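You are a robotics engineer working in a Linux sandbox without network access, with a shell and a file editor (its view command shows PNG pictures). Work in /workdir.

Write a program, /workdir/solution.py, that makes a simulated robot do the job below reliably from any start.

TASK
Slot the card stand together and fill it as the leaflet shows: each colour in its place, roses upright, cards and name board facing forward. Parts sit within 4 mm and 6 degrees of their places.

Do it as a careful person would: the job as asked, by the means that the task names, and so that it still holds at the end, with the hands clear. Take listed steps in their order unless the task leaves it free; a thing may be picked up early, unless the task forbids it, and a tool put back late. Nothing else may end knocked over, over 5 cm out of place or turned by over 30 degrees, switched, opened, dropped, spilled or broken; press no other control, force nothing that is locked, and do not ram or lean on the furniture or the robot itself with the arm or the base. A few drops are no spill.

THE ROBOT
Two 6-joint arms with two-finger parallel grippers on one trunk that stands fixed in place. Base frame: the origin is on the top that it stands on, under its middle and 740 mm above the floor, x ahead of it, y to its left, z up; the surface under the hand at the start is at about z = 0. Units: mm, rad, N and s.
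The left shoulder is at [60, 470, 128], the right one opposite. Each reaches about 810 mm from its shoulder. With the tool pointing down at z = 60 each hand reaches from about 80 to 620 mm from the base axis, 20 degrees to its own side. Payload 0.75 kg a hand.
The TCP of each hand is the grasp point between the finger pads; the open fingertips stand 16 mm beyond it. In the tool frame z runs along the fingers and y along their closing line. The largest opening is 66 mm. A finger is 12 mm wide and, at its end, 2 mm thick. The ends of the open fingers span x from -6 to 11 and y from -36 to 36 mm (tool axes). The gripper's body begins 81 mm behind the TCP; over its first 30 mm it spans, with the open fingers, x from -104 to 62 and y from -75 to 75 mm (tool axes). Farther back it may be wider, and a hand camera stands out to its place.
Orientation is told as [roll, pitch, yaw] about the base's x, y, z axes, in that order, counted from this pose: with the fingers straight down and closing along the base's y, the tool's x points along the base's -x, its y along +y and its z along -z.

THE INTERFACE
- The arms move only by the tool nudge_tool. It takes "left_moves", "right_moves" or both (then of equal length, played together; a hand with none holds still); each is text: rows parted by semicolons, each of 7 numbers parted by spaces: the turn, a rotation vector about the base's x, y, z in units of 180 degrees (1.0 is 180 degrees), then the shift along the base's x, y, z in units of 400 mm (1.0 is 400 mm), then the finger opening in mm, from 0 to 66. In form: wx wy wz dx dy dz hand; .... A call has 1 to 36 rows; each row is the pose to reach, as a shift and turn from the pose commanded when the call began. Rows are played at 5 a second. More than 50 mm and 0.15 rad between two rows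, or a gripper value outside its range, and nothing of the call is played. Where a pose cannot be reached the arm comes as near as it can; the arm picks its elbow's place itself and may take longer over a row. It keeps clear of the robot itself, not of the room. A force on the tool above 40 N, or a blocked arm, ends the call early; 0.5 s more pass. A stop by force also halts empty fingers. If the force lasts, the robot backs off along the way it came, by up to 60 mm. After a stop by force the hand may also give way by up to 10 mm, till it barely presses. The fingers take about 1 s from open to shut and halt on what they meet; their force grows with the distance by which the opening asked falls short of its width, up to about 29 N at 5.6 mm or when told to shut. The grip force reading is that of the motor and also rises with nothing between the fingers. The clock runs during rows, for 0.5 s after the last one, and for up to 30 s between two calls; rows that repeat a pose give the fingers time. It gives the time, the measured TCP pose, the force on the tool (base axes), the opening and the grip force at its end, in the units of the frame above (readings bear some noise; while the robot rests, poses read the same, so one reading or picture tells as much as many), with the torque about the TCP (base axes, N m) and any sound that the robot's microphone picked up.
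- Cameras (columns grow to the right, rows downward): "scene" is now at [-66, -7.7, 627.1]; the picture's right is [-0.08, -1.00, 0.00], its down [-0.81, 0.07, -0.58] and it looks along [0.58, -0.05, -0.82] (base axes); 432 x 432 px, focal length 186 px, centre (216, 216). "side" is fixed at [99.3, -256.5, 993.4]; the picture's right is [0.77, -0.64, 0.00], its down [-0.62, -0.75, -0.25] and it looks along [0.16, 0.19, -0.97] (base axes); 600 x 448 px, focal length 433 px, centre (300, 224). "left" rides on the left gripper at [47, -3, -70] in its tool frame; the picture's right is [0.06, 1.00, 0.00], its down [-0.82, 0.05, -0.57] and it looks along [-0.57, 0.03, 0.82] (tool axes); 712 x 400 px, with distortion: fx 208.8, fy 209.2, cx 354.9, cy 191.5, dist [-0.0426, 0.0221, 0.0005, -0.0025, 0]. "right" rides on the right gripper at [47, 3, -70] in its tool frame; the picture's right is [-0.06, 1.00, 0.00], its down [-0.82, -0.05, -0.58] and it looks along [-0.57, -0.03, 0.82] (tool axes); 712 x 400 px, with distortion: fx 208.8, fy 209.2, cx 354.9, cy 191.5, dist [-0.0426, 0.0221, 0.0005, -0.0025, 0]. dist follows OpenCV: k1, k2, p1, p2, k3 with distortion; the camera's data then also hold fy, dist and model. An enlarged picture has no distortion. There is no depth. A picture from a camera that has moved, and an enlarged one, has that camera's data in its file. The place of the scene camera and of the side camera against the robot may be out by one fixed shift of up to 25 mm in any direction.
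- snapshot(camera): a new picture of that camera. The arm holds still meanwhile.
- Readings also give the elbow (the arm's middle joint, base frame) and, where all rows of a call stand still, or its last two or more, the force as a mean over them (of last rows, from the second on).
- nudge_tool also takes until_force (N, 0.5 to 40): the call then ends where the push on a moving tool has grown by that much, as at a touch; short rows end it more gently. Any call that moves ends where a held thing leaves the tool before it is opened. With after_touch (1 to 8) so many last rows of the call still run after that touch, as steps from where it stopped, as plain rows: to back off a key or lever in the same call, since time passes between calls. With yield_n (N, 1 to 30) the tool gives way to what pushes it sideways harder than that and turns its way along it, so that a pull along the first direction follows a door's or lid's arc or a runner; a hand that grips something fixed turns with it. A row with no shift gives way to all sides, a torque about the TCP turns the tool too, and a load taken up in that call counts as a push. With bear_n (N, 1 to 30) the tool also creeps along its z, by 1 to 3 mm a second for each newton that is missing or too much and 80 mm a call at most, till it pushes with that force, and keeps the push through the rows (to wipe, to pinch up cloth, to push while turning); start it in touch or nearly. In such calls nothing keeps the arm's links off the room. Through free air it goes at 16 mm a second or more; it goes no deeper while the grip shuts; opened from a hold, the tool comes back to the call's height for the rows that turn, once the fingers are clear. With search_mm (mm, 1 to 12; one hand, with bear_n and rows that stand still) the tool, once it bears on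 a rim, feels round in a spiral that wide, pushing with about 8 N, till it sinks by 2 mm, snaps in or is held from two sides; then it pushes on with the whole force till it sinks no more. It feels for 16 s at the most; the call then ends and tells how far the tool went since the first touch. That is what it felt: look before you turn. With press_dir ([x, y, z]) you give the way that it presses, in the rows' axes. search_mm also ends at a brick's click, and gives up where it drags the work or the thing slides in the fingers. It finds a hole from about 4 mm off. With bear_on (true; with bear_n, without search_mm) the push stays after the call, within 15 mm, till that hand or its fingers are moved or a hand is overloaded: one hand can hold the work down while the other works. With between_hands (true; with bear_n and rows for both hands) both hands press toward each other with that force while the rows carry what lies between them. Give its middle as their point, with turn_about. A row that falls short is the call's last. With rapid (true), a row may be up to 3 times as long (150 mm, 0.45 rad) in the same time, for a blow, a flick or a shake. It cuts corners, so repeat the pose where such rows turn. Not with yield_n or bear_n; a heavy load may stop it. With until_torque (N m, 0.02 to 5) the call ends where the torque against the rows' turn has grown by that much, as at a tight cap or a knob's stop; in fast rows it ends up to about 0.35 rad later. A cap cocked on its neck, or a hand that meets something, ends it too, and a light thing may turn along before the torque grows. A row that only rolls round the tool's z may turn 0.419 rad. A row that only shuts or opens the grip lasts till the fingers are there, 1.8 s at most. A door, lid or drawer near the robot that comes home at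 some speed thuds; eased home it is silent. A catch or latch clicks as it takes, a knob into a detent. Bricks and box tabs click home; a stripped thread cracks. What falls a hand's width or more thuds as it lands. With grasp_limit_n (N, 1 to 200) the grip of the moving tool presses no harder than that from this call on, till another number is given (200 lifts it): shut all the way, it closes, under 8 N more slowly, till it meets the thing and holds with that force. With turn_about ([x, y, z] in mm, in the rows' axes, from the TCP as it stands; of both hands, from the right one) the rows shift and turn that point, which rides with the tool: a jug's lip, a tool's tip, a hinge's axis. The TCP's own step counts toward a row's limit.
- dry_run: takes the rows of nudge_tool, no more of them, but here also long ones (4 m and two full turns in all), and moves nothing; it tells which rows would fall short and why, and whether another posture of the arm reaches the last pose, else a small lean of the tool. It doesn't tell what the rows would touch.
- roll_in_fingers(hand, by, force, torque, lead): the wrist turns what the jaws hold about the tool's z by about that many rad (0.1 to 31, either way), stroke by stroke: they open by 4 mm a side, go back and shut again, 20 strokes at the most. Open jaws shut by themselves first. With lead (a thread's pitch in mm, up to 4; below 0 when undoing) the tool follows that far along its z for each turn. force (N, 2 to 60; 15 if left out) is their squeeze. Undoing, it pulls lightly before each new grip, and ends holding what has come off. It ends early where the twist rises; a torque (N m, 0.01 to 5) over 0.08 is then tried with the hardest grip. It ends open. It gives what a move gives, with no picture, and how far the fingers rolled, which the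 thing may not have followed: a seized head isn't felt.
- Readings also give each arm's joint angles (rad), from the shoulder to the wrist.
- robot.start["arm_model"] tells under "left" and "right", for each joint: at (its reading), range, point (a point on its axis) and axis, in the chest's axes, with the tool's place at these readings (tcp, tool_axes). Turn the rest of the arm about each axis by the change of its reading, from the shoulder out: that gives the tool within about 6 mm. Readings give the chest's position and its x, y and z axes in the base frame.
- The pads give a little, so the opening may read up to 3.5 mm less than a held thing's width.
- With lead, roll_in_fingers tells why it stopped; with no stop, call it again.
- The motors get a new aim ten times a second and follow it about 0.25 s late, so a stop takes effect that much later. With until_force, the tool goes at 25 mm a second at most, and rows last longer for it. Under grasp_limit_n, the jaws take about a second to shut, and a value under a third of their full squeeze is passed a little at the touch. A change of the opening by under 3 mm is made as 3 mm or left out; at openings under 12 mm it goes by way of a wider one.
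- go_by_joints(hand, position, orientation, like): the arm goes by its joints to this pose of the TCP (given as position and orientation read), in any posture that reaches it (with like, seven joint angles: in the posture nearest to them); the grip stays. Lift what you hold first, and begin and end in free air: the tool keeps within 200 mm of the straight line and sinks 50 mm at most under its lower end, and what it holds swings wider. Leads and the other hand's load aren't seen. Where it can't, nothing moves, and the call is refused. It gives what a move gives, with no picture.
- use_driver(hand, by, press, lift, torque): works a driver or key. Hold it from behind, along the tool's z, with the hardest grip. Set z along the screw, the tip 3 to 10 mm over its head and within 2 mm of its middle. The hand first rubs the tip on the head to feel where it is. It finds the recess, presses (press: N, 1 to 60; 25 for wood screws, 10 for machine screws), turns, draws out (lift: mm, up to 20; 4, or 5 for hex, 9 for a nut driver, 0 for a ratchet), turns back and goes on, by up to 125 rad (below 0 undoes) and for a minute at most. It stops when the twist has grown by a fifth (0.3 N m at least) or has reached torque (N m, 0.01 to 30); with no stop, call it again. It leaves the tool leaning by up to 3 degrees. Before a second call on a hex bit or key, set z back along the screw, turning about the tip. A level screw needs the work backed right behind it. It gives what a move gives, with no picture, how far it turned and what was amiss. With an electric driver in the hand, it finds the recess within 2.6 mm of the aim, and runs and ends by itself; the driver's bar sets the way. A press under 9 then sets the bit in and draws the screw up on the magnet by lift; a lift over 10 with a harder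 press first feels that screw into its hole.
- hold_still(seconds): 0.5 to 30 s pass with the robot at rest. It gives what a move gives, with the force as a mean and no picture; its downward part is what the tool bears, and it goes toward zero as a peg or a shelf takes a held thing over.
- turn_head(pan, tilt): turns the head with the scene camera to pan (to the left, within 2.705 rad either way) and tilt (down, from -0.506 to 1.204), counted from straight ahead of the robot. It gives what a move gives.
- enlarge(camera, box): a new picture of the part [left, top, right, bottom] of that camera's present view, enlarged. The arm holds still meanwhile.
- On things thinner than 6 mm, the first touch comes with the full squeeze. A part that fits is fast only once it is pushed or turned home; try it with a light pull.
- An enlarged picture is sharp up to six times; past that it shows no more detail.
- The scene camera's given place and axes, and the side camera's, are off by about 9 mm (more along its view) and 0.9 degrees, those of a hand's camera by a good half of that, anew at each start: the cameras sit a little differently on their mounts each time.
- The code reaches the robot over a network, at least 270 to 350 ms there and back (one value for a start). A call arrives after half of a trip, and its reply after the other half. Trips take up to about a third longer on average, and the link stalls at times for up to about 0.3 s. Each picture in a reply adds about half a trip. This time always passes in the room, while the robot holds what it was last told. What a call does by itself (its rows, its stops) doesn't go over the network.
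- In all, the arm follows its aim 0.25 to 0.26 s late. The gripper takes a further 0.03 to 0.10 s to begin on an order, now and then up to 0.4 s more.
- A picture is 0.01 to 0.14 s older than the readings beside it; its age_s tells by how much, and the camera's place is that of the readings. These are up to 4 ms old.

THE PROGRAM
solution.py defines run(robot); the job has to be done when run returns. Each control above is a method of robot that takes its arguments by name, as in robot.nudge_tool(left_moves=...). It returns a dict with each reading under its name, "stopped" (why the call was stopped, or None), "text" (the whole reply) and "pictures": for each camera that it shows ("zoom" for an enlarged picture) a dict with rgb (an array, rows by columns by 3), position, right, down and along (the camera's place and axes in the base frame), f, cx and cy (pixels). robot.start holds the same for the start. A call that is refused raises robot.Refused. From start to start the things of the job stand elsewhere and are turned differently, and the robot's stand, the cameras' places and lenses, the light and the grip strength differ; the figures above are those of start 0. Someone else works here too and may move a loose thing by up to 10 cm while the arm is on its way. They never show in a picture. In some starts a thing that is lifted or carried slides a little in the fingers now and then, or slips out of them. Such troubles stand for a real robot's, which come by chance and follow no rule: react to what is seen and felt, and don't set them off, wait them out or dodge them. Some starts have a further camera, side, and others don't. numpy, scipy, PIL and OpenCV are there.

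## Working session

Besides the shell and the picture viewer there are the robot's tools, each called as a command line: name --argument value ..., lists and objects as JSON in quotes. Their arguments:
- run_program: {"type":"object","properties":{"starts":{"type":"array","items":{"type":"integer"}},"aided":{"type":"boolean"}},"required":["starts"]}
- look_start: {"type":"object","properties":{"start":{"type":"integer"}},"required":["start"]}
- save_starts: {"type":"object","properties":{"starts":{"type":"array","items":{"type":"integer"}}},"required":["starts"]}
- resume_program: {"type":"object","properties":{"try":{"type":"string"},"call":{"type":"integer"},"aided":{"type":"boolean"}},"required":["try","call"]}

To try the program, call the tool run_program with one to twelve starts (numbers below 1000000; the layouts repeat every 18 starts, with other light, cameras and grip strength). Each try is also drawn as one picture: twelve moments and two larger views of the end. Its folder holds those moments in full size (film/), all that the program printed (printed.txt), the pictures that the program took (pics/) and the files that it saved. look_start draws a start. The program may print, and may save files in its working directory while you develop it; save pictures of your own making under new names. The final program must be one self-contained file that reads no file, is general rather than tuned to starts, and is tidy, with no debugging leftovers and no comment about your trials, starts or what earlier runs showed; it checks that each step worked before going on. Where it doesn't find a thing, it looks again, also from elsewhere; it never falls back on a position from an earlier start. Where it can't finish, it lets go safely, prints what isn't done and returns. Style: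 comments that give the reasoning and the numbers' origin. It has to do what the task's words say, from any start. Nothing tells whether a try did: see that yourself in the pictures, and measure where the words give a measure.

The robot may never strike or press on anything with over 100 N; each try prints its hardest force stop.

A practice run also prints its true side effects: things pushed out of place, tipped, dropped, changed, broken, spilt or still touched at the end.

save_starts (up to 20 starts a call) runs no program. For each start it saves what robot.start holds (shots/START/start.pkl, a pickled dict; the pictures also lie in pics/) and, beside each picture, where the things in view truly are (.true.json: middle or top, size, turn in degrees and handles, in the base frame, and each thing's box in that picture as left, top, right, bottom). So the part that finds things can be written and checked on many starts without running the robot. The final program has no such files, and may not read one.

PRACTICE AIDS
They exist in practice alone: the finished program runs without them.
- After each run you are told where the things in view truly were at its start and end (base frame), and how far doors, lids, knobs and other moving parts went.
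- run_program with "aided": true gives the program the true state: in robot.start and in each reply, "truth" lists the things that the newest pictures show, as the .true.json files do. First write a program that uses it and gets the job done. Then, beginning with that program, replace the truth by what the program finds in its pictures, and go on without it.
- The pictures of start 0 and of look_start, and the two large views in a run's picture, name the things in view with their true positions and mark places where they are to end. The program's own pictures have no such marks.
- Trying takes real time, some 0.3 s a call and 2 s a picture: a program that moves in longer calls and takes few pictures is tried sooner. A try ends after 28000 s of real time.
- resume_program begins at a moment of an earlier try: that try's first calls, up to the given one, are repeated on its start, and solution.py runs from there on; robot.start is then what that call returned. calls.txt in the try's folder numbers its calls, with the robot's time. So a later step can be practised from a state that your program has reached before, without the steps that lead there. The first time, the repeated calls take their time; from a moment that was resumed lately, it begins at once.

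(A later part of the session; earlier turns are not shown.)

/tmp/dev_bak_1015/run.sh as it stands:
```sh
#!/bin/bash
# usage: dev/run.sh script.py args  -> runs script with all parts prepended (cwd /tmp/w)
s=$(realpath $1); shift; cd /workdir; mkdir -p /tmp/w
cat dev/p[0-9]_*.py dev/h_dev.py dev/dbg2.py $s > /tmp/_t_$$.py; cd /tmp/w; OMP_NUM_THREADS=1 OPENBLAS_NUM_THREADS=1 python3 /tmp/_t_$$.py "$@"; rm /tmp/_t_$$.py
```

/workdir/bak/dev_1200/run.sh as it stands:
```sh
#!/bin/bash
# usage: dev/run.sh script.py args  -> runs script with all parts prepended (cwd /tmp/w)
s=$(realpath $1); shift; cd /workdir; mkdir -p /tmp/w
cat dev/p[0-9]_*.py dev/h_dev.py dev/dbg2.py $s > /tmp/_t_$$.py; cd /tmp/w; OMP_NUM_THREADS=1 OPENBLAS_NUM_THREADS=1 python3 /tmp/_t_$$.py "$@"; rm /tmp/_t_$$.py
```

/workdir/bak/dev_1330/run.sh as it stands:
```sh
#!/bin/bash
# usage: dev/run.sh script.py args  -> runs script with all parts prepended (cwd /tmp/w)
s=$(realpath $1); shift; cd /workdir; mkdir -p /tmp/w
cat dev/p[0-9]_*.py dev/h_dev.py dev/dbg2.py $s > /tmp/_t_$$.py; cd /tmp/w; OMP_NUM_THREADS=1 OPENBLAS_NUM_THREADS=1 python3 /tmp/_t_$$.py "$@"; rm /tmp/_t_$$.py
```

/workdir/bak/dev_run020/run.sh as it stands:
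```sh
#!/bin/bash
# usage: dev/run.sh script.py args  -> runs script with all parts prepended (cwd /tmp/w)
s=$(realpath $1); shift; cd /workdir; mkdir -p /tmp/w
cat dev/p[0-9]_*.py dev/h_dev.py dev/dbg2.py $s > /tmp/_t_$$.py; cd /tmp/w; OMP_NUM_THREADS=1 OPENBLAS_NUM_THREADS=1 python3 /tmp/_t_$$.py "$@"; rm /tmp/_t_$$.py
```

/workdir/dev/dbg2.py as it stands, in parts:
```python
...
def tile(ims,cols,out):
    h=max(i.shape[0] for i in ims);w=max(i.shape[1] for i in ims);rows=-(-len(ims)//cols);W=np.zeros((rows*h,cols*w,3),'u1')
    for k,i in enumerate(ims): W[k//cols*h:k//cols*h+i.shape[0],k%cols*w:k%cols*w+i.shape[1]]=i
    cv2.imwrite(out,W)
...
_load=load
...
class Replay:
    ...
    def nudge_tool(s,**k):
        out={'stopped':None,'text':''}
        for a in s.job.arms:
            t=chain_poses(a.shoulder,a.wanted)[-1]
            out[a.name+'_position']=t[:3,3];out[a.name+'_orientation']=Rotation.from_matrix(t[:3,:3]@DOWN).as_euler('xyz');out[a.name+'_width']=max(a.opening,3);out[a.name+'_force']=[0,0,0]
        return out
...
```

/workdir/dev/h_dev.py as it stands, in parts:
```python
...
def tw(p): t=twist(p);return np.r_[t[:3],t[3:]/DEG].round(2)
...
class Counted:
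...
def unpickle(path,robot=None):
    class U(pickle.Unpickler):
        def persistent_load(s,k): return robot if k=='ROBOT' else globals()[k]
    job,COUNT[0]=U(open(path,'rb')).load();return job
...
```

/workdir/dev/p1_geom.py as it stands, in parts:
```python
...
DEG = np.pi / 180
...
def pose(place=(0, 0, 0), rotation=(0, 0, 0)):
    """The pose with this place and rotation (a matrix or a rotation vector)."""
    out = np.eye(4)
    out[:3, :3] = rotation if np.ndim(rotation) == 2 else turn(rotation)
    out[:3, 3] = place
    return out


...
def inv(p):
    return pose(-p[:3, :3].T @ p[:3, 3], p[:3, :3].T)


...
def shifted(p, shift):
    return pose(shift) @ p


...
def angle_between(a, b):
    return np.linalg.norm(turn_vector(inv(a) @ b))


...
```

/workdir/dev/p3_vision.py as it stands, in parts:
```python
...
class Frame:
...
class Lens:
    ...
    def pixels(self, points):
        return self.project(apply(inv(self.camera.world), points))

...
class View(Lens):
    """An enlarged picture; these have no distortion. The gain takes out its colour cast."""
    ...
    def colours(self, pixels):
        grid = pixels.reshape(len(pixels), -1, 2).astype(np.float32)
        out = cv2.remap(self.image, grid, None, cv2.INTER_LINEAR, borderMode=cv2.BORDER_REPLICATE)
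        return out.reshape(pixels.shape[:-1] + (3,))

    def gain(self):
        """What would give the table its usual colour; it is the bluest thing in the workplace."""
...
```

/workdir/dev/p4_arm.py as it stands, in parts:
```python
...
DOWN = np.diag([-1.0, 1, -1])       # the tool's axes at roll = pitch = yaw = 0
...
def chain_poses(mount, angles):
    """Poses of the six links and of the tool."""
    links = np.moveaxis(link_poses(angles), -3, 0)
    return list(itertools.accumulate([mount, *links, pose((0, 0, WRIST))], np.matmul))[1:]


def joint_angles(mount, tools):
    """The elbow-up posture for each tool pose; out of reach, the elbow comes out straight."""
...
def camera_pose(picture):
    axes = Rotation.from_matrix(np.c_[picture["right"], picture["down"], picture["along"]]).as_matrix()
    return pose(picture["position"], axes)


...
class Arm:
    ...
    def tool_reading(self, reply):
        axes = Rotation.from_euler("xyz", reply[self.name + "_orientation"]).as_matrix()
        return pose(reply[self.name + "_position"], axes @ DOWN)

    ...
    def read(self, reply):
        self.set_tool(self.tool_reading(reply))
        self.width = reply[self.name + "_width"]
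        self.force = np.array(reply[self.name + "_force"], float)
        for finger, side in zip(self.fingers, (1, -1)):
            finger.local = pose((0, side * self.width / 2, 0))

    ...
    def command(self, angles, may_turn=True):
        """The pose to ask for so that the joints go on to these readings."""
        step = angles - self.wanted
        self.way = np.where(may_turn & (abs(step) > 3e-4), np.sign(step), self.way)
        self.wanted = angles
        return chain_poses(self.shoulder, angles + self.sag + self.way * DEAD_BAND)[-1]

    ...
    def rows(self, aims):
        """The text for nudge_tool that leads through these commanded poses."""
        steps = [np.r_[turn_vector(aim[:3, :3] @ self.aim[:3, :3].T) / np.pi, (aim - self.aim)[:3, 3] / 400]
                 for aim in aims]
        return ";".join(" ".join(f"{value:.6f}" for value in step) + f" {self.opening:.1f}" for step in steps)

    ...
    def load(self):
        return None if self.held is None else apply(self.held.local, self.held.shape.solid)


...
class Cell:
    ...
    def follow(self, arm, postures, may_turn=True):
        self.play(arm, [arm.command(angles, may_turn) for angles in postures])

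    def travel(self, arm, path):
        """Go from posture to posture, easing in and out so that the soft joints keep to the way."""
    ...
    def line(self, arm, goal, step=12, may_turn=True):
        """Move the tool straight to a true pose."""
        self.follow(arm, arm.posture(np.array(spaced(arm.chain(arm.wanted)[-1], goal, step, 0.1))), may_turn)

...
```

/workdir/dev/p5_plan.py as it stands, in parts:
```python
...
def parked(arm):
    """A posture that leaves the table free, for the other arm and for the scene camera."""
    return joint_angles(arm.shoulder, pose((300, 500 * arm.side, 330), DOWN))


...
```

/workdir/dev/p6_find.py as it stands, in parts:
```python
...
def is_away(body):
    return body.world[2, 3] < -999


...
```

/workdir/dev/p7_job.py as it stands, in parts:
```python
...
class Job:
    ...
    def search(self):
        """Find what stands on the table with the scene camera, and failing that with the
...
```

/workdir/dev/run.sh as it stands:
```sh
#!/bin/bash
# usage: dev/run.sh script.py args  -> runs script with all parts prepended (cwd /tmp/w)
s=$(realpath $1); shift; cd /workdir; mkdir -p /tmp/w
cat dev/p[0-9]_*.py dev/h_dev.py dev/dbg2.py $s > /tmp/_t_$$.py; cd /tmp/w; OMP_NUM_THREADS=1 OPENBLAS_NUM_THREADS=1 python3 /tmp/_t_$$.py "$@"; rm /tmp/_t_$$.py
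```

```bash
cd /workdir/runs; grep -E "^ *(186|187|188|189|190|191)\b" 026_start85/calls.txt | cut -c1-900; echo; grep -E "^ *(216|217|218)\b" 023_start13/calls.txt | cut -c1-400; echo; grep -E "^ *(556|557|558)\b" 019_start41/calls.txt | cut -c1-300; grep -n "dip" 026_start85/log.txt | sed -n '1,22p' | cut -c1-190
```

```text
186 391.7 s enlarge
187 392.2 s enlarge
188 392.6 s enlarge
189 394.5 s nudge_tool
190 395.9 s nudge_tool
191 400.9 s nudge_tool

216 432.9 s enlarge
217 435.0 s nudge_tool
218 436.3 s nudge_tool

556 1086.2 s nudge_tool
557 1088.7 s nudge_tool
558 1091.4 s nudge_tool
128:  dip across 0.45 along [3.73 3.7 ] joints [-2.06 11.   -7.03  0.6   4.44 -2.04] way [-1  1  1 -1 -1  1] sag [  1.22 -19.78   0.32   2.63  -8.74  -1.93]
129:  dip across 0.97 along [1.35 1.32] joints [-2.03  1.68  1.06 -0.66 -1.4  -3.85] way [-1  1  1 -1 -1  1] sag [  0.19 -14.28  -3.19   2.93  -6.52  -2.94]
143:  dip across 1.60 along [1.64 1.29] joints [-2.34  3.11  0.07 -1.61 -0.59 -5.34] way [ 1  1  1  1 -1  1] sag [  0.71 -14.98   4.38   2.49 -13.39  -2.91]
148:  dip across 1.46 along [1.28 0.85] joints [-1.53  5.18 -4.57 -2.56  2.62 -1.63] way [ 1  1  1  1 -1  1] sag [  0.71 -14.98   4.38   2.49 -13.39  -2.91]
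149:  dip across 1.36 along [-0.85 -0.45] joints [-1.11 -3.49  3.19 -2.83 -2.47 -1.56] way [ 1  1  1  1 -1  1] sag [ -0.05 -12.39   2.09   1.21 -12.08  -3.73]
150:  dip across 0.37 along [0.64 0.34] joints [ 0.71  2.21 -1.77 -0.63  1.69 -1.57] way [ 1  1  1  1 -1  1] sag [ -0.61 -14.14   3.69  -0.21 -13.31  -4.5 ]
170:  dip across 0.97 along [-0.01  0.05] joints [  0.57   1.67  -2.55   2.04   5.41 -11.47] way [ 1  1  1  1 -1  1] sag [ -0.37  -8.14  -2.69  -4.86 -10.75   4.09]
212:  dip across 1.89 along [0.29 0.29] joints [-3.95 -0.43  1.88  0.08 -0.79 -4.39] way [ 1  1  1  1 -1  1] sag [  0.64  -8.87  -1.52   1.66 -11.8   -3.37]
213:  dip across 1.75 along [-0.21 -0.36] joints [-1.91  0.18 -1.24 -4.08  2.3  -5.91] way [ 1  1  1  1 -1  1] sag [ -1.34  -9.08  -0.58   1.69 -12.2   -5.56]
214:  dip across 0.33 along [0.19 0.1 ] joints [ 0.62 -0.3   1.05 -2.37 -0.44  3.94] way [ 1  1  1  1 -1  1] sag [ -2.29  -8.99  -1.2   -0.34 -11.05  -8.52]
228:  dip across 1.25 along [0.56 0.49] joints [-4.44 -0.87  3.19  3.22 -2.94 -5.6 ] way [ 1  1  1  1 -1  1] sag [ -0.96 -11.77   1.26  -0.9  -11.83  -6.11]
233:  dip across 0.49 along [0.63 0.67] joints [-1.89 -1.52  4.7   4.88 -5.18 -1.83] way [ 1  1  1  1 -1  1] sag [ -0.96 -11.77   1.26  -0.9  -11.83  -6.11]
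287:  dip across 1.08 along [0.58 1.02] joints [-1.16  6.62 -6.77 -2.91 11.38  1.92] way [-1  1  1 -1 -1  1] sag [ -1.71  -7.27   5.47   5.99 -25.75   5.26]
337:  dip across 3.68 along [-2.35 -2.5 ] joints [-5.58 -5.21  1.79 -0.49  0.82  4.5 ] way [ 1 -1  1  1 -1  1] sag [  8.49  12.97 -15.46  -4.05   5.63 -10.18]
338:  dip across 1.03 along [-0.74 -0.58] joints [ -2.16   4.33 -10.77   0.7    6.48  -5.02] way [ 1 -1  1  1 -1  1] sag [  3.46   8.29 -13.84  -4.49   6.37  -6.13]
343:  dip across 1.18 along [-0.33  0.6 ] joints [ -2.36  12.19 -24.13   6.5   11.21  -5.79] way [ 1 -1  1  1 -1  1] sag [  3.46   8.29 -13.84  -4.49   6.37  -6.13]
344:  dip across 1.16 along [ 0.08 -0.39] joints [-0.66 -0.21  0.71 -3.38 -0.93  0.8 ] way [ 1 -1  1  1 -1  1] sag [  2.28  14.38 -25.91  -1.24  11.98  -9.02]
345:  dip across 0.56 along [-0.48 -0.39] joints [-0.79  0.85 -3.23  1.27 -0.12 -2.05] way [ 1 -1  1  1 -1  1] sag [  1.96  14.28 -25.55  -2.93  11.51  -8.62]
370:  dip across 2.77 along [1.   0.93] joints [ -3.28  12.06 -13.35   6.43   6.   -13.35] way [ 1  1  1  1 -1  1] sag [ -4.91  34.49   1.49  25.7  -35.52 -40.69]
371:  dip across 0.59 along [-0.05 -0.17] joints [-0.19 -2.11  2.68  3.23 -2.42 -1.25] way [ 1  1  1  1 -1  1] sag [ -7.86  45.35 -10.52  31.49 -30.12 -52.71]
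385:  dip across 6.47 along [2.35 0.05] joints [  1.51  -5.79   8.9   -3.92 -36.24   1.1 ] way [ 1  1  1  1 -1  1] sag [ -0.18  -2.5   38.29   7.42 -60.   -25.83]
390:  dip across 6.11 along [ 1.87 -0.31] joints [  2.04  -5.     6.56  -4.8  -31.31   1.22] way [ 1  1  1  1 -1  1] sag [ -0.18  -2.5   38.29   7.42 -60.   -25.83]
```

```bash
cd /workdir; cat dev/x_lean.py | head -30; cat dev/mk.sh; grep -l go_by_joints dev/*.py; python3 - <<'E'
import pickle
s=pickle.load(open('/workdir/shots/86/start.pkl','rb'))
for j in s['arm_model']['right']['joints']: print(j)
E
```

```text
RESUME=glob_=None
import glob
RESUME=sorted(glob.glob('/workdir/runs/024_start66/state/*_7.pkl'))[0]
_let=Job.let_go
def let_go(self,arm):
    part=arm.held;cell=self.cell
    if part.shape is not CARD or part.parent is not self.base: return _let(self,arm)
    seat=next(s for s in self.seats if s.part is None);place=self.place_of(seat);stand=self.kit.group(self.base)
    arm.held=None;floor=shifted(arm.chain(arm.wanted)[-1],-4*UP);local=inv(place)@floor
    def lean():
        self.model.reset(part,self.base,inv(self.base.world)@place,spread((1,1,2),(3,1.5,1)))
        q=self.fit_part([cell.picture(cell.other(arm).camera,part.corners)],part,stand,'x');t=tw(inv(place)@part.world);return '%.1f(%.1f,%.1f)'%(t[3],t[2],q[part][0])
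    for k in range(36):
        z,a=[(4,0),(-2,0),(4,2),(-2,2),(4,3.5),(-2,3.5)][k%6]
        cell.grip(arm,12);cell.line(arm,floor,4);cell.grip(arm,0)
        cell.line(arm,shifted(floor,6*UP),4)
        cell.line(arm,place@pose((0,0,z+9),(a*DEG,0,0))@pose((0,0,-9))@local,4)
        before=lean();cell.grip(arm,12);after=lean()
        cell.line(arm,backed(arm.chain(arm.wanted)[-1],30),8);back=lean()
        say('LEAN',z,a,before,after,back);cell.line(arm,shifted(floor,6*UP),8)
    raise SystemError('enough')
Job.let_go=let_go
#!/bin/bash
cd /workdir; cat dev/p[0-9]_*.py dev/h_dev.py "$@" > solution.py; python3 -m py_compile solution.py
mkdir -p bak; cp solution.py bak/solution_$(date +%d_%H%M).pyTraceback (most recent call last):
  File "<stdin>", line 3, in <module>
KeyError: 'joints'
```

```bash
cd /workdir; cat > dev/x_reach.py <<'E'
def run(robot):
    job=Job(Counted(robot));cell=job.cell;arm=cell.right
    def home(tag):
        arm.sag[:]=0
        cell.follow(arm,np.linspace(arm.wanted,parked(arm)+.1,12)[1:]);cell.follow(arm,np.linspace(arm.wanted,parked(arm),6)[1:])
        print(tag,((arm.wanted-arm.angles)*1000).round(1))
    home('first');home('again')
    for mode in ('row','measured+sag','joints'):
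        far=joint_angles(arm.shoulder,pose((620,-470,200),DOWN));cell.travel(arm,[arm.wanted,far]);print(' elbow',far[2],arm.sag*1000)
        aims=[shifted(arm.aim,np.array([25.*k,0,0])) for k in (1,2,3,2,1,0)]
        t=cell.robot.t;r=robot.nudge_tool(right_moves=arm.rows(aims));arm.read(r)
        m=re.search(r'.*out of reach.*',r['text']);print(' ',r['time']-t,r['stopped'],m and m[0],r['right_position'])
        row=int(re.search(r'row (\d+)',m[0])[1])
        if mode=='row': arm.aim=aims[row-1];arm.wanted=arm.angles
        else: arm.aim=arm.command(arm.angles,False)
        if mode=='joints':
            cell.follow(arm,np.linspace(arm.wanted,far,6)[1:])
            r=cell.robot.hold_still(seconds=.5);print(' before',r['right_position'],r['right_orientation'])
            p,o=r['right_position'],r['right_orientation']
            try:
                r=cell.robot.go_by_joints(hand='right',position=list(p),orientation=list(o),like=list(r['right_joint angles']));print(' after',r['right_position'],r['right_orientation'])
                arm.aim=arm.tool_reading({'right_position':p,'right_orientation':o});arm.read(r);arm.wanted=arm.angles
            except robot.Refused as e: print(e)
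        home(mode)
E
dev/mk.sh dev/x_reach.py
```

```text
(no output)
```

run_program --starts '[85]' --aided true

```text
start 85: the program crashed; ended at 17 s after 6 calls; force stops 0; side effects: none; picture: runs/031_start85/film.png
truly, at the start (base frame, mm): card stand base middle [209.0, 32.0, 10.0], turned -173.0 degrees; stepped side panel middle [500.0, 278.0, 64.0], turned 149.0 degrees; stepped side panel middle [537.0, 256.0, 64.0], turned 149.0 degrees; card ledge middle [34.0, -231.0, 15.0], turned -121.0 degrees; card ledge middle [179.0, -196.0, 15.0], turned 80.0 degrees; card ledge middle [286.0, -196.0, 15.0], turned -73.0 degrees; name board middle [381.0, -239.0, 21.0], turned -104.0 degrees; back rail middle [421.0, -249.0, 25.0], turned -104.0 degrees; greeting card middle [217.0, 285.0, 50.0], turned -124.0 degrees; greeting card middle [327.0, 341.0, 50.0], turned -124.0 degrees; greeting card middle [164.0, 322.0, 50.0], turned -124.0 degrees; greeting card middle [263.0, 255.0, 50.0], turned -124.0 degrees; greeting card middle [224.0, 411.0, 50.0], turned -124.0 degrees; greeting card middle [278.0, 375.0, 50.0], turned -124.0 degrees; card stand leaflet middle [576.0, -61.0, 133.0], turned -92.0 degrees; low slotted block middle [401.0, -244.0, 7.0], turned -104.0 degrees
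truly, at the end (base frame, mm): card stand base middle [209.0, 32.0, 10.0], turned -173.0 degrees; stepped side panel middle [500.0, 278.0, 64.0], turned 149.0 degrees; stepped side panel middle [537.0, 256.0, 64.0], turned 149.0 degrees; card ledge middle [34.0, -231.0, 15.0], turned -121.0 degrees; card ledge middle [179.0, -196.0, 15.0], turned 80.0 degrees; card ledge middle [286.0, -196.0, 15.0], turned -73.0 degrees; name board middle [381.0, -239.0, 21.0], turned -104.0 degrees; back rail middle [421.0, -249.0, 25.0], turned -104.0 degrees; greeting card middle [217.0, 285.0, 50.0], turned -124.0 degrees; greeting card middle [327.0, 341.0, 50.0], turned -124.0 degrees; greeting card middle [164.0, 322.0, 50.0], turned -124.0 degrees; greeting card middle [263.0, 255.0, 50.0], turned -124.0 degrees; greeting card middle [224.0, 411.0, 50.0], turned -124.0 degrees; greeting card middle [278.0, 375.0, 50.0], turned -124.0 degrees; wide slotted block middle [246.0, 332.0, 10.0], turned -124.0 degrees; low slotted block middle [401.0, -244.0, 7.0], turned -104.0 degrees
first [  5.7 -13.7  37.6  -4.  -33.5  11.3]
again [  1.8 -13.7  35.1  -0.6 -32.6   6.6]
Traceback (most recent call last):
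  File "solution.py", line 2659, in run
    far=joint_angles(arm.shoulder,pose((620,-470,200),DOWN));cell.travel(arm,[arm.wanted,far]);print(' elbow',far[2],arm.sag*1000)
                                                             ~~~~~~~~~~~^^^^^^^^^^^^^^^^^^^^^^
  File "solution.py", line 1003, in travel
    self.follow(arm, postures)
    ~~~~~~~~~~~^^^^^^^^^^^^^^^
  File "solution.py", line 995, in follow
    self.play(arm, [arm.command(angles, may_turn) for angles in postures])
    ~~~~~~~~~^^^^^^^^^^^^^^^^^^^^^^^^^^^^^^^^^^^^^^^^^^^^^^^^^^^^^^^^^^^^^
  File "solution.py", line 990, in play
    raise Stopped(reply["stopped"] or "a pose was out of reach")
<run_path>.Stopped: a pose was out of reach
```

```bash
cd /workdir; cat > dev/x_reach.py <<'E'
def run(robot):
    job=Job(Counted(robot));cell=job.cell;arm=cell.right
    def home(tag):
        arm.sag[:]=0
        cell.follow(arm,np.linspace(arm.wanted,parked(arm)+.1,12)[1:]);cell.follow(arm,np.linspace(arm.wanted,parked(arm),6)[1:])
        print(tag,((arm.wanted-arm.angles)*1000).round(1),(arm.aim-chain_poses(arm.shoulder,arm.angles)[-1])[:3,3])
    def sync():
        r=cell.robot.hold_still(seconds=.5);print(' before',r['right_position'],r['right_orientation'],r['time'])
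        p,o=r['right_position'],r['right_orientation']
        try:
            r=cell.robot.go_by_joints(hand='right',position=list(p),orientation=list(o),like=list(r['right_joint angles']));print(' after',r['right_position'],r['right_orientation'],r['time'])
            arm.aim=arm.tool_reading({'right_position':p,'right_orientation':o});arm.read(r);arm.wanted=arm.angles
        except robot.Refused as e: print(e)
    print(robot.start['right_position'],robot.start['left_position'])
    home('first');sync();home('synced');sync();home('synced')
    for mode in ('row','measured+sag'):
        far=joint_angles(arm.shoulder,pose((570,-470,200),DOWN));cell.travel(arm,[arm.wanted,far]);print(' elbow',far[2],arm.sag*1000)
        aims=[shifted(arm.aim,np.array([25.*k,0,0])) for k in (1,2,3,2,1,0)]
        t=cell.robot.t;r=robot.nudge_tool(right_moves=arm.rows(aims));arm.read(r)
        m=re.search(r'.*out of reach.*',r['text']);print(' ',r['time']-t,r['stopped'],m and m[0][60:],r['right_position'])
        row=int(re.search(r'row (\d+)',m[0])[1])
        if mode=='row': arm.aim=aims[row-1];arm.wanted=arm.angles
        else: arm.aim=arm.command(arm.angles,False)
        home(mode);sync();home('synced')
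E
dev/mk.sh dev/x_reach.py
```

```text
(no output)
```

run_program --starts '[85]' --aided true

```text
start 85: the program ran to its end; ended at 59 s after 28 calls; force stops 2, the hardest at 110 N; side effects: none; picture: runs/032_start85/film.png
truly, at the start (base frame, mm): card stand base middle [209.0, 32.0, 10.0], turned -173.0 degrees; stepped side panel middle [500.0, 278.0, 64.0], turned 149.0 degrees; stepped side panel middle [537.0, 256.0, 64.0], turned 149.0 degrees; card ledge middle [34.0, -231.0, 15.0], turned -121.0 degrees; card ledge middle [179.0, -196.0, 15.0], turned 80.0 degrees; card ledge middle [286.0, -196.0, 15.0], turned -73.0 degrees; name board middle [381.0, -239.0, 21.0], turned -104.0 degrees; back rail middle [421.0, -249.0, 25.0], turned -104.0 degrees; greeting card middle [217.0, 285.0, 50.0], turned -124.0 degrees; greeting card middle [327.0, 341.0, 50.0], turned -124.0 degrees; greeting card middle [164.0, 322.0, 50.0], turned -124.0 degrees; greeting card middle [263.0, 255.0, 50.0], turned -124.0 degrees; greeting card middle [224.0, 411.0, 50.0], turned -124.0 degrees; greeting card middle [278.0, 375.0, 50.0], turned -124.0 degrees; card stand leaflet middle [576.0, -61.0, 133.0], turned -92.0 degrees; low slotted block middle [401.0, -244.0, 7.0], turned -104.0 degrees
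truly, at the end (base frame, mm): card stand base middle [209.0, 32.0, 10.0], turned -173.0 degrees; stepped side panel middle [500.0, 278.0, 64.0], turned 149.0 degrees; stepped side panel middle [537.0, 256.0, 64.0], turned 149.0 degrees; card ledge middle [34.0, -231.0, 15.0], turned -121.0 degrees; card ledge middle [179.0, -196.0, 15.0], turned 80.0 degrees; card ledge middle [286.0, -196.0, 15.0], turned -73.0 degrees; name board middle [381.0, -239.0, 21.0], turned -104.0 degrees; back rail middle [421.0, -249.0, 25.0], turned -104.0 degrees; greeting card middle [217.0, 285.0, 50.0], turned -124.0 degrees; greeting card middle [327.0, 341.0, 50.0], turned -124.0 degrees; greeting card middle [164.0, 322.0, 50.0], turned -124.0 degrees; greeting card middle [263.0, 255.0, 50.0], turned -124.0 degrees; greeting card middle [224.0, 411.0, 50.0], turned -124.0 degrees; greeting card middle [278.0, 375.0, 50.0], turned -124.0 degrees; wide slotted block middle [246.0, 332.0, 10.0], turned -124.0 degrees; double bearing block middle [134.0, -615.0, 18.0], turned -90.0 degrees
[344.3, -75.1, 213.8] [268.1, 230.6, 312.0]
first [  5.7 -13.7  37.6  -4.  -33.5  11.3] [-0.54 -0.79 -2.92]
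 before [299.7, -500.9, 337.8] [0.003, 0.007, 0.007] 6.5
 after [299.8, -501.1, 337.8] [0.003, 0.007, 0.007] 7.6
synced [ 0.2 -7.6 -5.2  0.2 -4.3  2.3] [-0.94 -1.29  7.68]
 before [300.2, -500.4, 327.4] [0.0, 0.014, 0.002] 13.9
 after [300.9, -500.4, 327.1] [0.0, 0.012, 0.0] 14.9
synced [ -5.   -2.8 -13.8   3.6   5.   -0.8] [-1.04 -1.89  8.98]
 elbow 0.8071524985193017 [  2.69 -10.02 -12.26   2.38   5.47  -2.49]
  1.1999999999999993 stopped in row 3 (right hand): the force on the tool passed its limit at 56 N (the readings are from after the stop); the commanded pose is now the measured one ow 2 (row 2: the arm is stretched; short by 18.0 mm and 0.0 rad) [580.5, -471.0, 191.7]
row [ 32.8 112.2 -72.4   0.9 -58.9  26.1] [41.46  0.11 -0.32]
 before [257.8, -501.8, 335.1] [0.0, 0.018, -0.007] 33.6
 after [258.2, -501.9, 335.0] [0.0, 0.016, -0.007] 34.6
synced [-2.6 -2.4 -9.9  3.3  3.7 -1.6] [-1.04 -1.39  7.78]
 elbow 0.8071524985193017 [  1.11  -8.24 -15.32   1.6    8.36  -1.02]
  1.2000000000000028 stopped in row 2 (right hand): the force on the tool passed its limit at 110 N (the readings are from after the stop); the commanded pose is now the measured one ow 2 (row 2: the arm is stretched; short by 19.0 mm and 0.0 rad) [578.7, -468.9, 194.4]
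measured+sag [19.6  2.9  5.9 -5.   1.5 33.9] [-0.64  2.41  1.98]
 before [300.2, -503.9, 333.2] [0.002, -0.014, 0.014] 52.9
 after [300.9, -504.1, 333.0] [0.002, -0.018, 0.014] 53.9
synced [  3.7  -5.1 -11.6  -2.5   4.2   4.9] [-1.44 -0.89  8.88]
```

View /workdir/runs/032_start85/film.png

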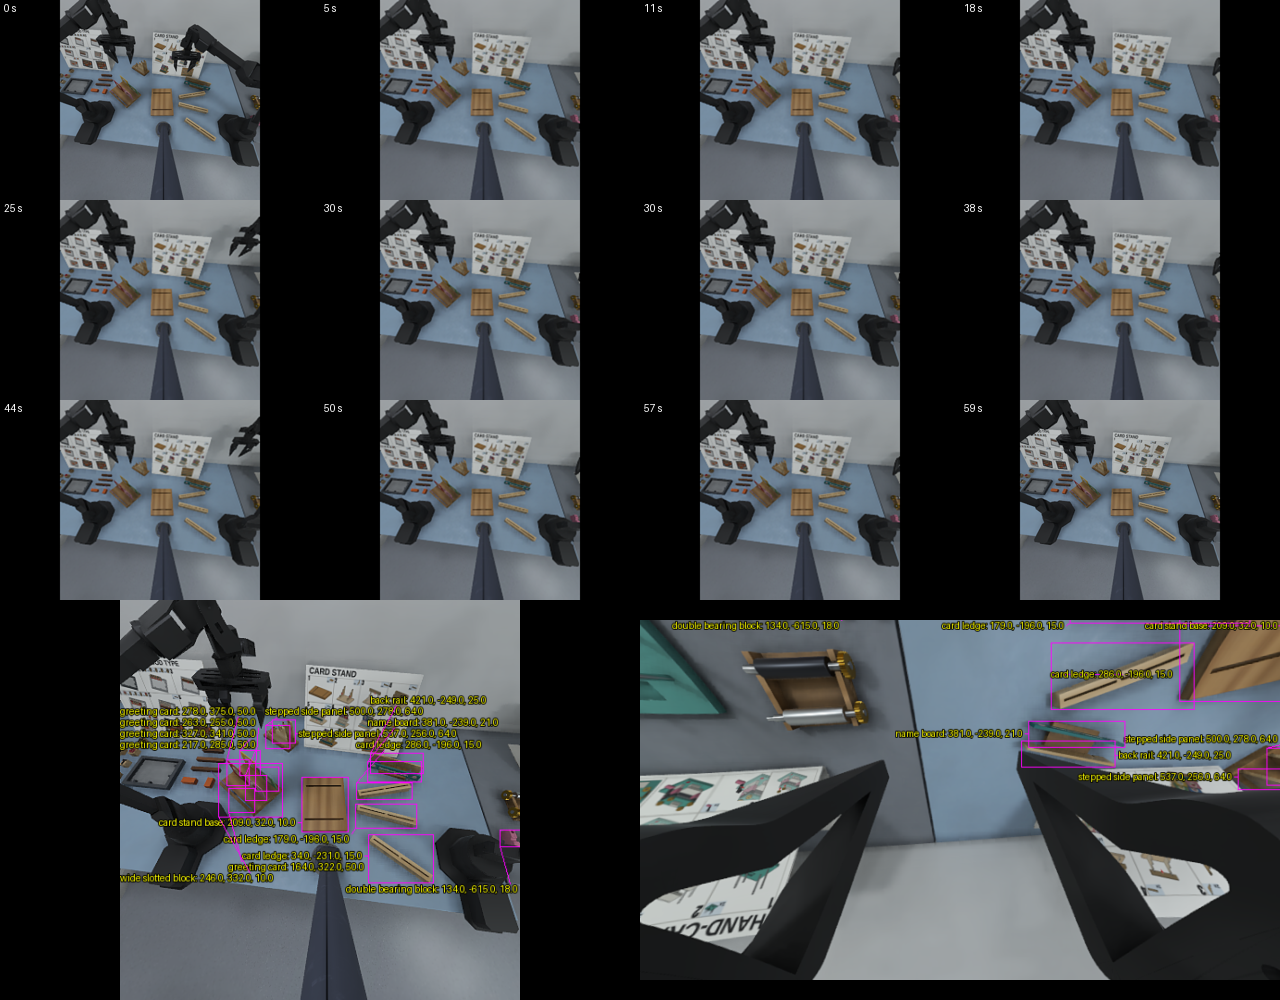

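```bash
cd /workdir/runs/032_start85; cat calls.txt | tr '\n' ';'; ls film; cat log.txt | cut -c1-300
```

```text
1 3.3 s nudge_tool;2 5.2 s nudge_tool;3 6.5 s hold_still;4 7.6 s go_by_joints;5 10.7 s nudge_tool;6 12.5 s nudge_tool;7 13.9 s hold_still;8 14.9 s go_by_joints;9 18.0 s nudge_tool;10 19.9 s nudge_tool;11 24.7 s nudge_tool;12 25.7 s nudge_tool;13 26.9 s nudge_tool;14 30.5 s nudge_tool;15 32.3 s nudge_tool;16 33.6 s hold_still;17 34.6 s go_by_joints;18 37.6 s nudge_tool;19 39.5 s nudge_tool;20 44.3 s nudge_tool;21 45.4 s nudge_tool;22 46.6 s nudge_tool;23 49.6 s nudge_tool;24 51.5 s nudge_tool;25 52.9 s hold_still;26 53.9 s go_by_joints;27 56.9 s nudge_tool;28 58.8 s nudge_tool;00_0s.png
01_5s.png
02_11s.png
03_18s.png
04_25s.png
05_30s.png
06_30s.png
07_38s.png
08_44s.png
09_50s.png
10_57s.png
11_59s.png
```

```bash
cd /workdir; cat > dev/t30.py <<'E'
ims=[]
for k in list(range(1000,1018))+[85]:
    f='/workdir/shots/%d/pics/000_scene'%k if k>100 else '/workdir/runs/026_start85/pics/000_scene'
    p=json.load(open(f+'.json'));p['rgb']=cv2.imread(f+'.png')[...,::-1].copy()
    cam=Frame('c',None,camera_pose(p));v=View(p,cam);v=View(p,cam,v.gain())
    strip=np.moveaxis(np.mgrid[400:1000:2, -700:701:4, 0:1][..., 0], 0, -1)
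    seen=v.colours(v.pixels(strip))
    ims.append(cv2.resize(np.clip(seen,0,255).astype('u1')[::-1,::-1,::-1].copy(),None,fx=1,fy=.5))
    for x in (600,700,800): cv2.line(ims[-1],(0,(1000-x)//4),(30,(1000-x)//4),(0,0,255));cv2.line(ims[-1],(320,(1000-x)//4),(350,(1000-x)//4),(0,0,255))
    lf=[t['centre'][0] for t in _load(k)['truth'] if t['name']=='card stand leaflet'] if k>100 else [576]
    cv2.putText(ims[-1],'%d %s'%(k,lf),(40,14),0,.5,(0,0,255),1)
tile(ims,4,'/tmp/v.png')
E
dev/run.sh dev/t30.py; grep -n "LEAFLET" dev/p2_parts.py; grep -n "PALM\|FOREARM\|UPPER_ARM" dev/p2_parts.py
```

```text
55:LEAFLET = Shape([taper((-210, 210, 0, 2), (-210, 210, 134, 136), 0, 265)])
56:LEAFLET.plain = np.array([taper((-205, 205, 2, 3), (-205, 205, 10, 11), 4, 20)])
57:LEAFLET.solid = np.array([taper((-210, 210, 0, 193), (-210, 210, 134, 140), 0, 265)])
83:PALM = Shape([box(-38, 32, -75, 75, -122, -81), box(-120, -38, -26, 26, -140, -81),
85:FOREARM = Shape([box(-30, 30, -32, 32, -35, 320)], outline=False)
86:UPPER_ARM = Shape([box(-25, 40, -42, 42, 0, 320)], outline=False)
92:    return np.concatenate(fingers + [PALM.solid])
```

View /tmp/v.png

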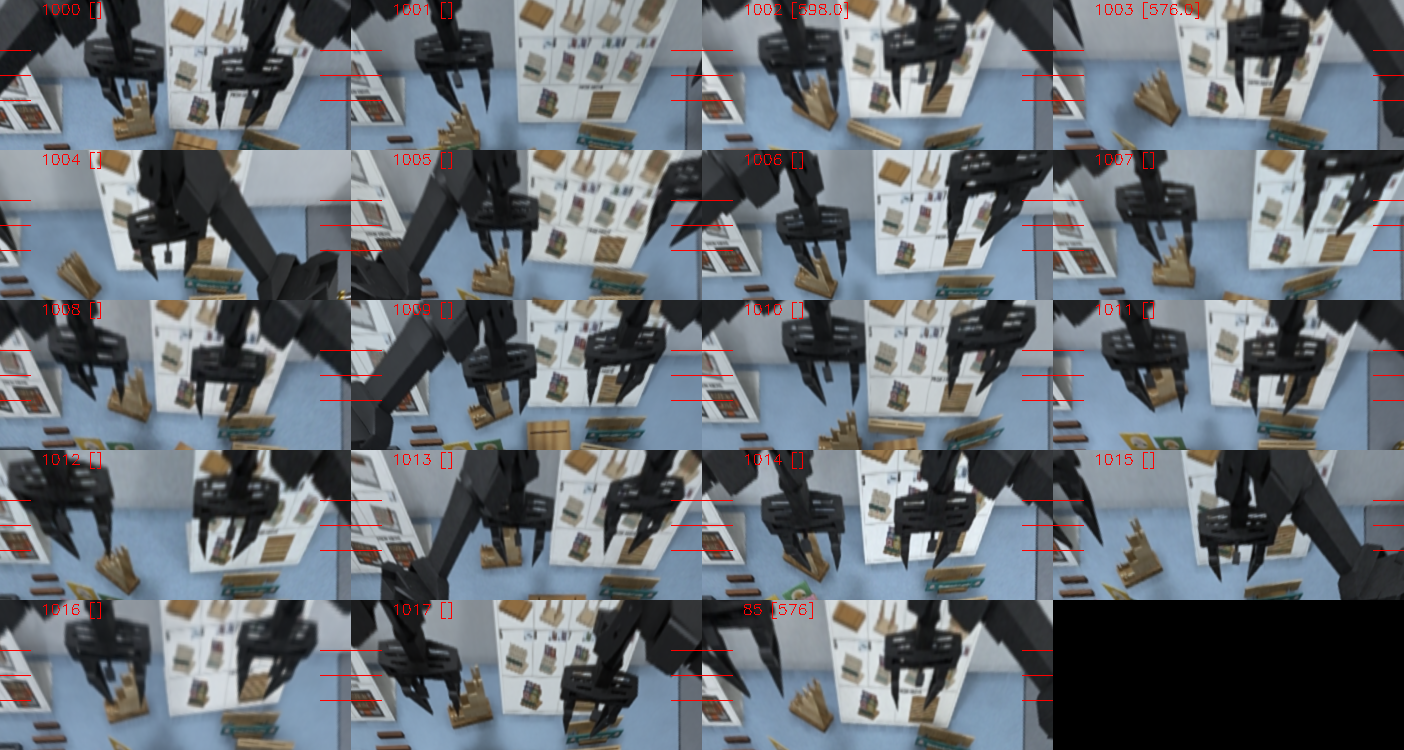

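```bash
cd /workdir
ls -d shots/*/ | wc -l; ls shots/*/pics/000_side.png | wc -l; ls -d runs/*/ | wc -l;  ls runs/*/pics/000_side.png | wc -l; for d in shots/* runs/*; do [ -f $d/pics/000_side.png ] || echo -n "$d "; done; python3 - <<'E'
import json,glob
for k in list(range(1000,1008))+[86]:
    j=json.load(open('/workdir/shots/%d/pics/000_side.json'%k));print(k,j['position'],j['along'],j['f'])
import cv2,numpy as np
ims=[cv2.imread('/workdir/shots/%d/pics/000_side.png'%k) for k in (86,1000,1001,1002,1003,1004)]
cv2.imwrite('/tmp/v.png',np.vstack([np.hstack(ims[:3]),np.hstack(ims[3:])]))
E
```

```text
80
80
117
116
runs/025_start66 1000 [-2.0, -226.5, 1001.4] [0.2339, 0.1571, -0.9595] 455.0
1001 [-21.5, -49.0, 1050.6] [0.2084, 0.0118, -0.978] 508.5
1002 [61.3, 17.3, 1058.8] [0.1106, -0.0089, -0.9938] 449.8
1003 [24.8, 194.7, 1075.0] [0.2285, -0.1515, -0.9617] 544.0
1004 [29.1, 73.3, 1034.7] [0.1631, 0.021, -0.9864] 489.6
1005 [64.6, 35.1, 1013.2] [0.1508, -0.2007, -0.968] 437.9
1006 [110.7, -239.7, 1037.1] [0.123, 0.1601, -0.9794] 479.5
1007 [-2.3, 141.3, 1076.1] [0.2161, -0.2348, -0.9477] 431.5
86 [-68.9, -112.7, 984.1] [0.2804, 0.192, -0.9405] 437.8
```

View /tmp/v.png

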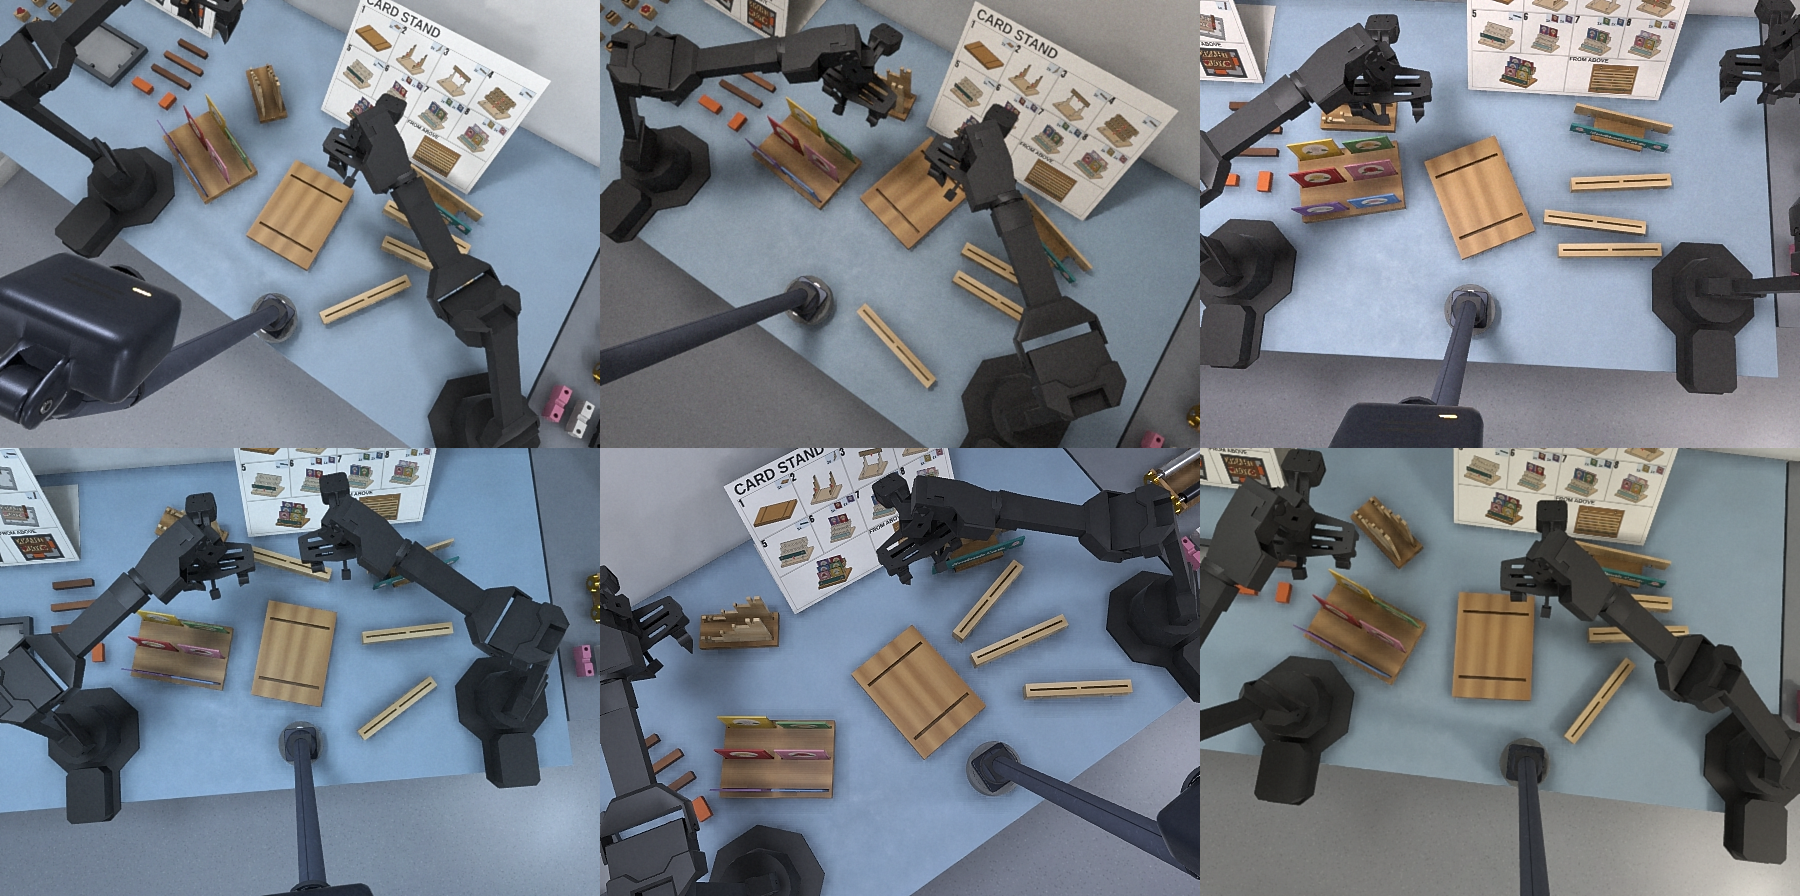

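```bash
cd /workdir/runs; for k in 79 80 81 84 85 87 90; do echo "== $k"; grep -n -B2 "SETBACK" 026_start$k/log.txt | grep -v "would not\|CAUGHT\|misses\|gate\|creep\|^--" | head -9 | cut -c1-190; done; cat > ../dev/t31.py <<'E'
for run in sys.argv[1:]:
    fs=sorted(glob.glob('/workdir/runs/%s/state/*.pkl'%run),key=lambda f:int(os.path.basename(f).split('_')[0]));prev=None
    for f in fs[1:]:
        j=unpickle(f);now={i:(t.name,t.world) for i,t in enumerate(j.kit.things) if t.parent is None and not is_away(t)}
        if prev:
            for i in now:
                if i in prev and (np.linalg.norm((now[i][1]-prev[i][1])[:3,3])>4 or angle_between(now[i][1],prev[i][1])>2*DEG): print(run,os.path.basename(f),now[i][0],tw(inv(prev[i][1])@now[i][1]))
        prev=now
E
cd ..; dev/run.sh dev/t31.py 026_start{79,80,81,84,85,87,90}
```

```text
== 79
174- fit 43 at rank0 panel 0.49/123 panel  0.95/26 yellow 0.88/6
175:SETBACK Failed('the panel is not where it was')
== 80
488- fit 181 held rank0 purple 0.86/13
489- in hand [-0.04  0.01 -1.53 -0.89 -0.35 -0.02] 1.9
490:SETBACK Blocked('the goal is taken')
== 81
207- fit 65 at rank0 panel 0.54/112 panel  0.88/29
208:SETBACK Failed('the panel is not where it was')
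== 84
344- fit 126 close rank0 ledge 0.00/54 name b 1.00/18
345:SETBACK Failed('the ledge is not where it was')
== 85
173- fit 43 at rank0 panel 0.55/162 panel  0.84/27
174:SETBACK Failed('the panel is not where it was')
248- fit 73 pre rank1 back r 0.98/14 board  0.51/36 name b 0.17/16 ledge 0.99/33
249:SETBACK Failed('the back rail is not where it was')
303-TEXT 189 right hand out of reach, approached as far as the arm can: row 2 (row 2: the arm is stretched; short by 4.0 mm and 0.0 rad)
304-STOPPED None [212.38  94.09 196.89  -8.33 152.1    4.  ] [ 0.2  1.4 -1.2] 4.7
305:SETBACK Stopped('a pose was out of reach')
== 87
364- width 25.8
365-STOPPED stopped in row 8 (right hand): the held thing left the tool; the commanded pose is now the measured one [ 319.39 -369.03   97.38  131.39 -122.98   -0.12] [-0.5  0.1 -0.8] 0.0
366:SETBACK Stopped('stopped in row 8 (right hand): the held thing left the tool; the commanded pose is now the measured one')
== 90
213- fit 58 pre rank1 back r 1.00/14 board  0.54/43 name b 0.27/16 ledge 0.79/62
214:SETBACK Failed('the back rail is not where it was')
026_start79 162_2.pkl leaflet [ 2.79 -3.67  0.    0.    0.    1.4 ]
```

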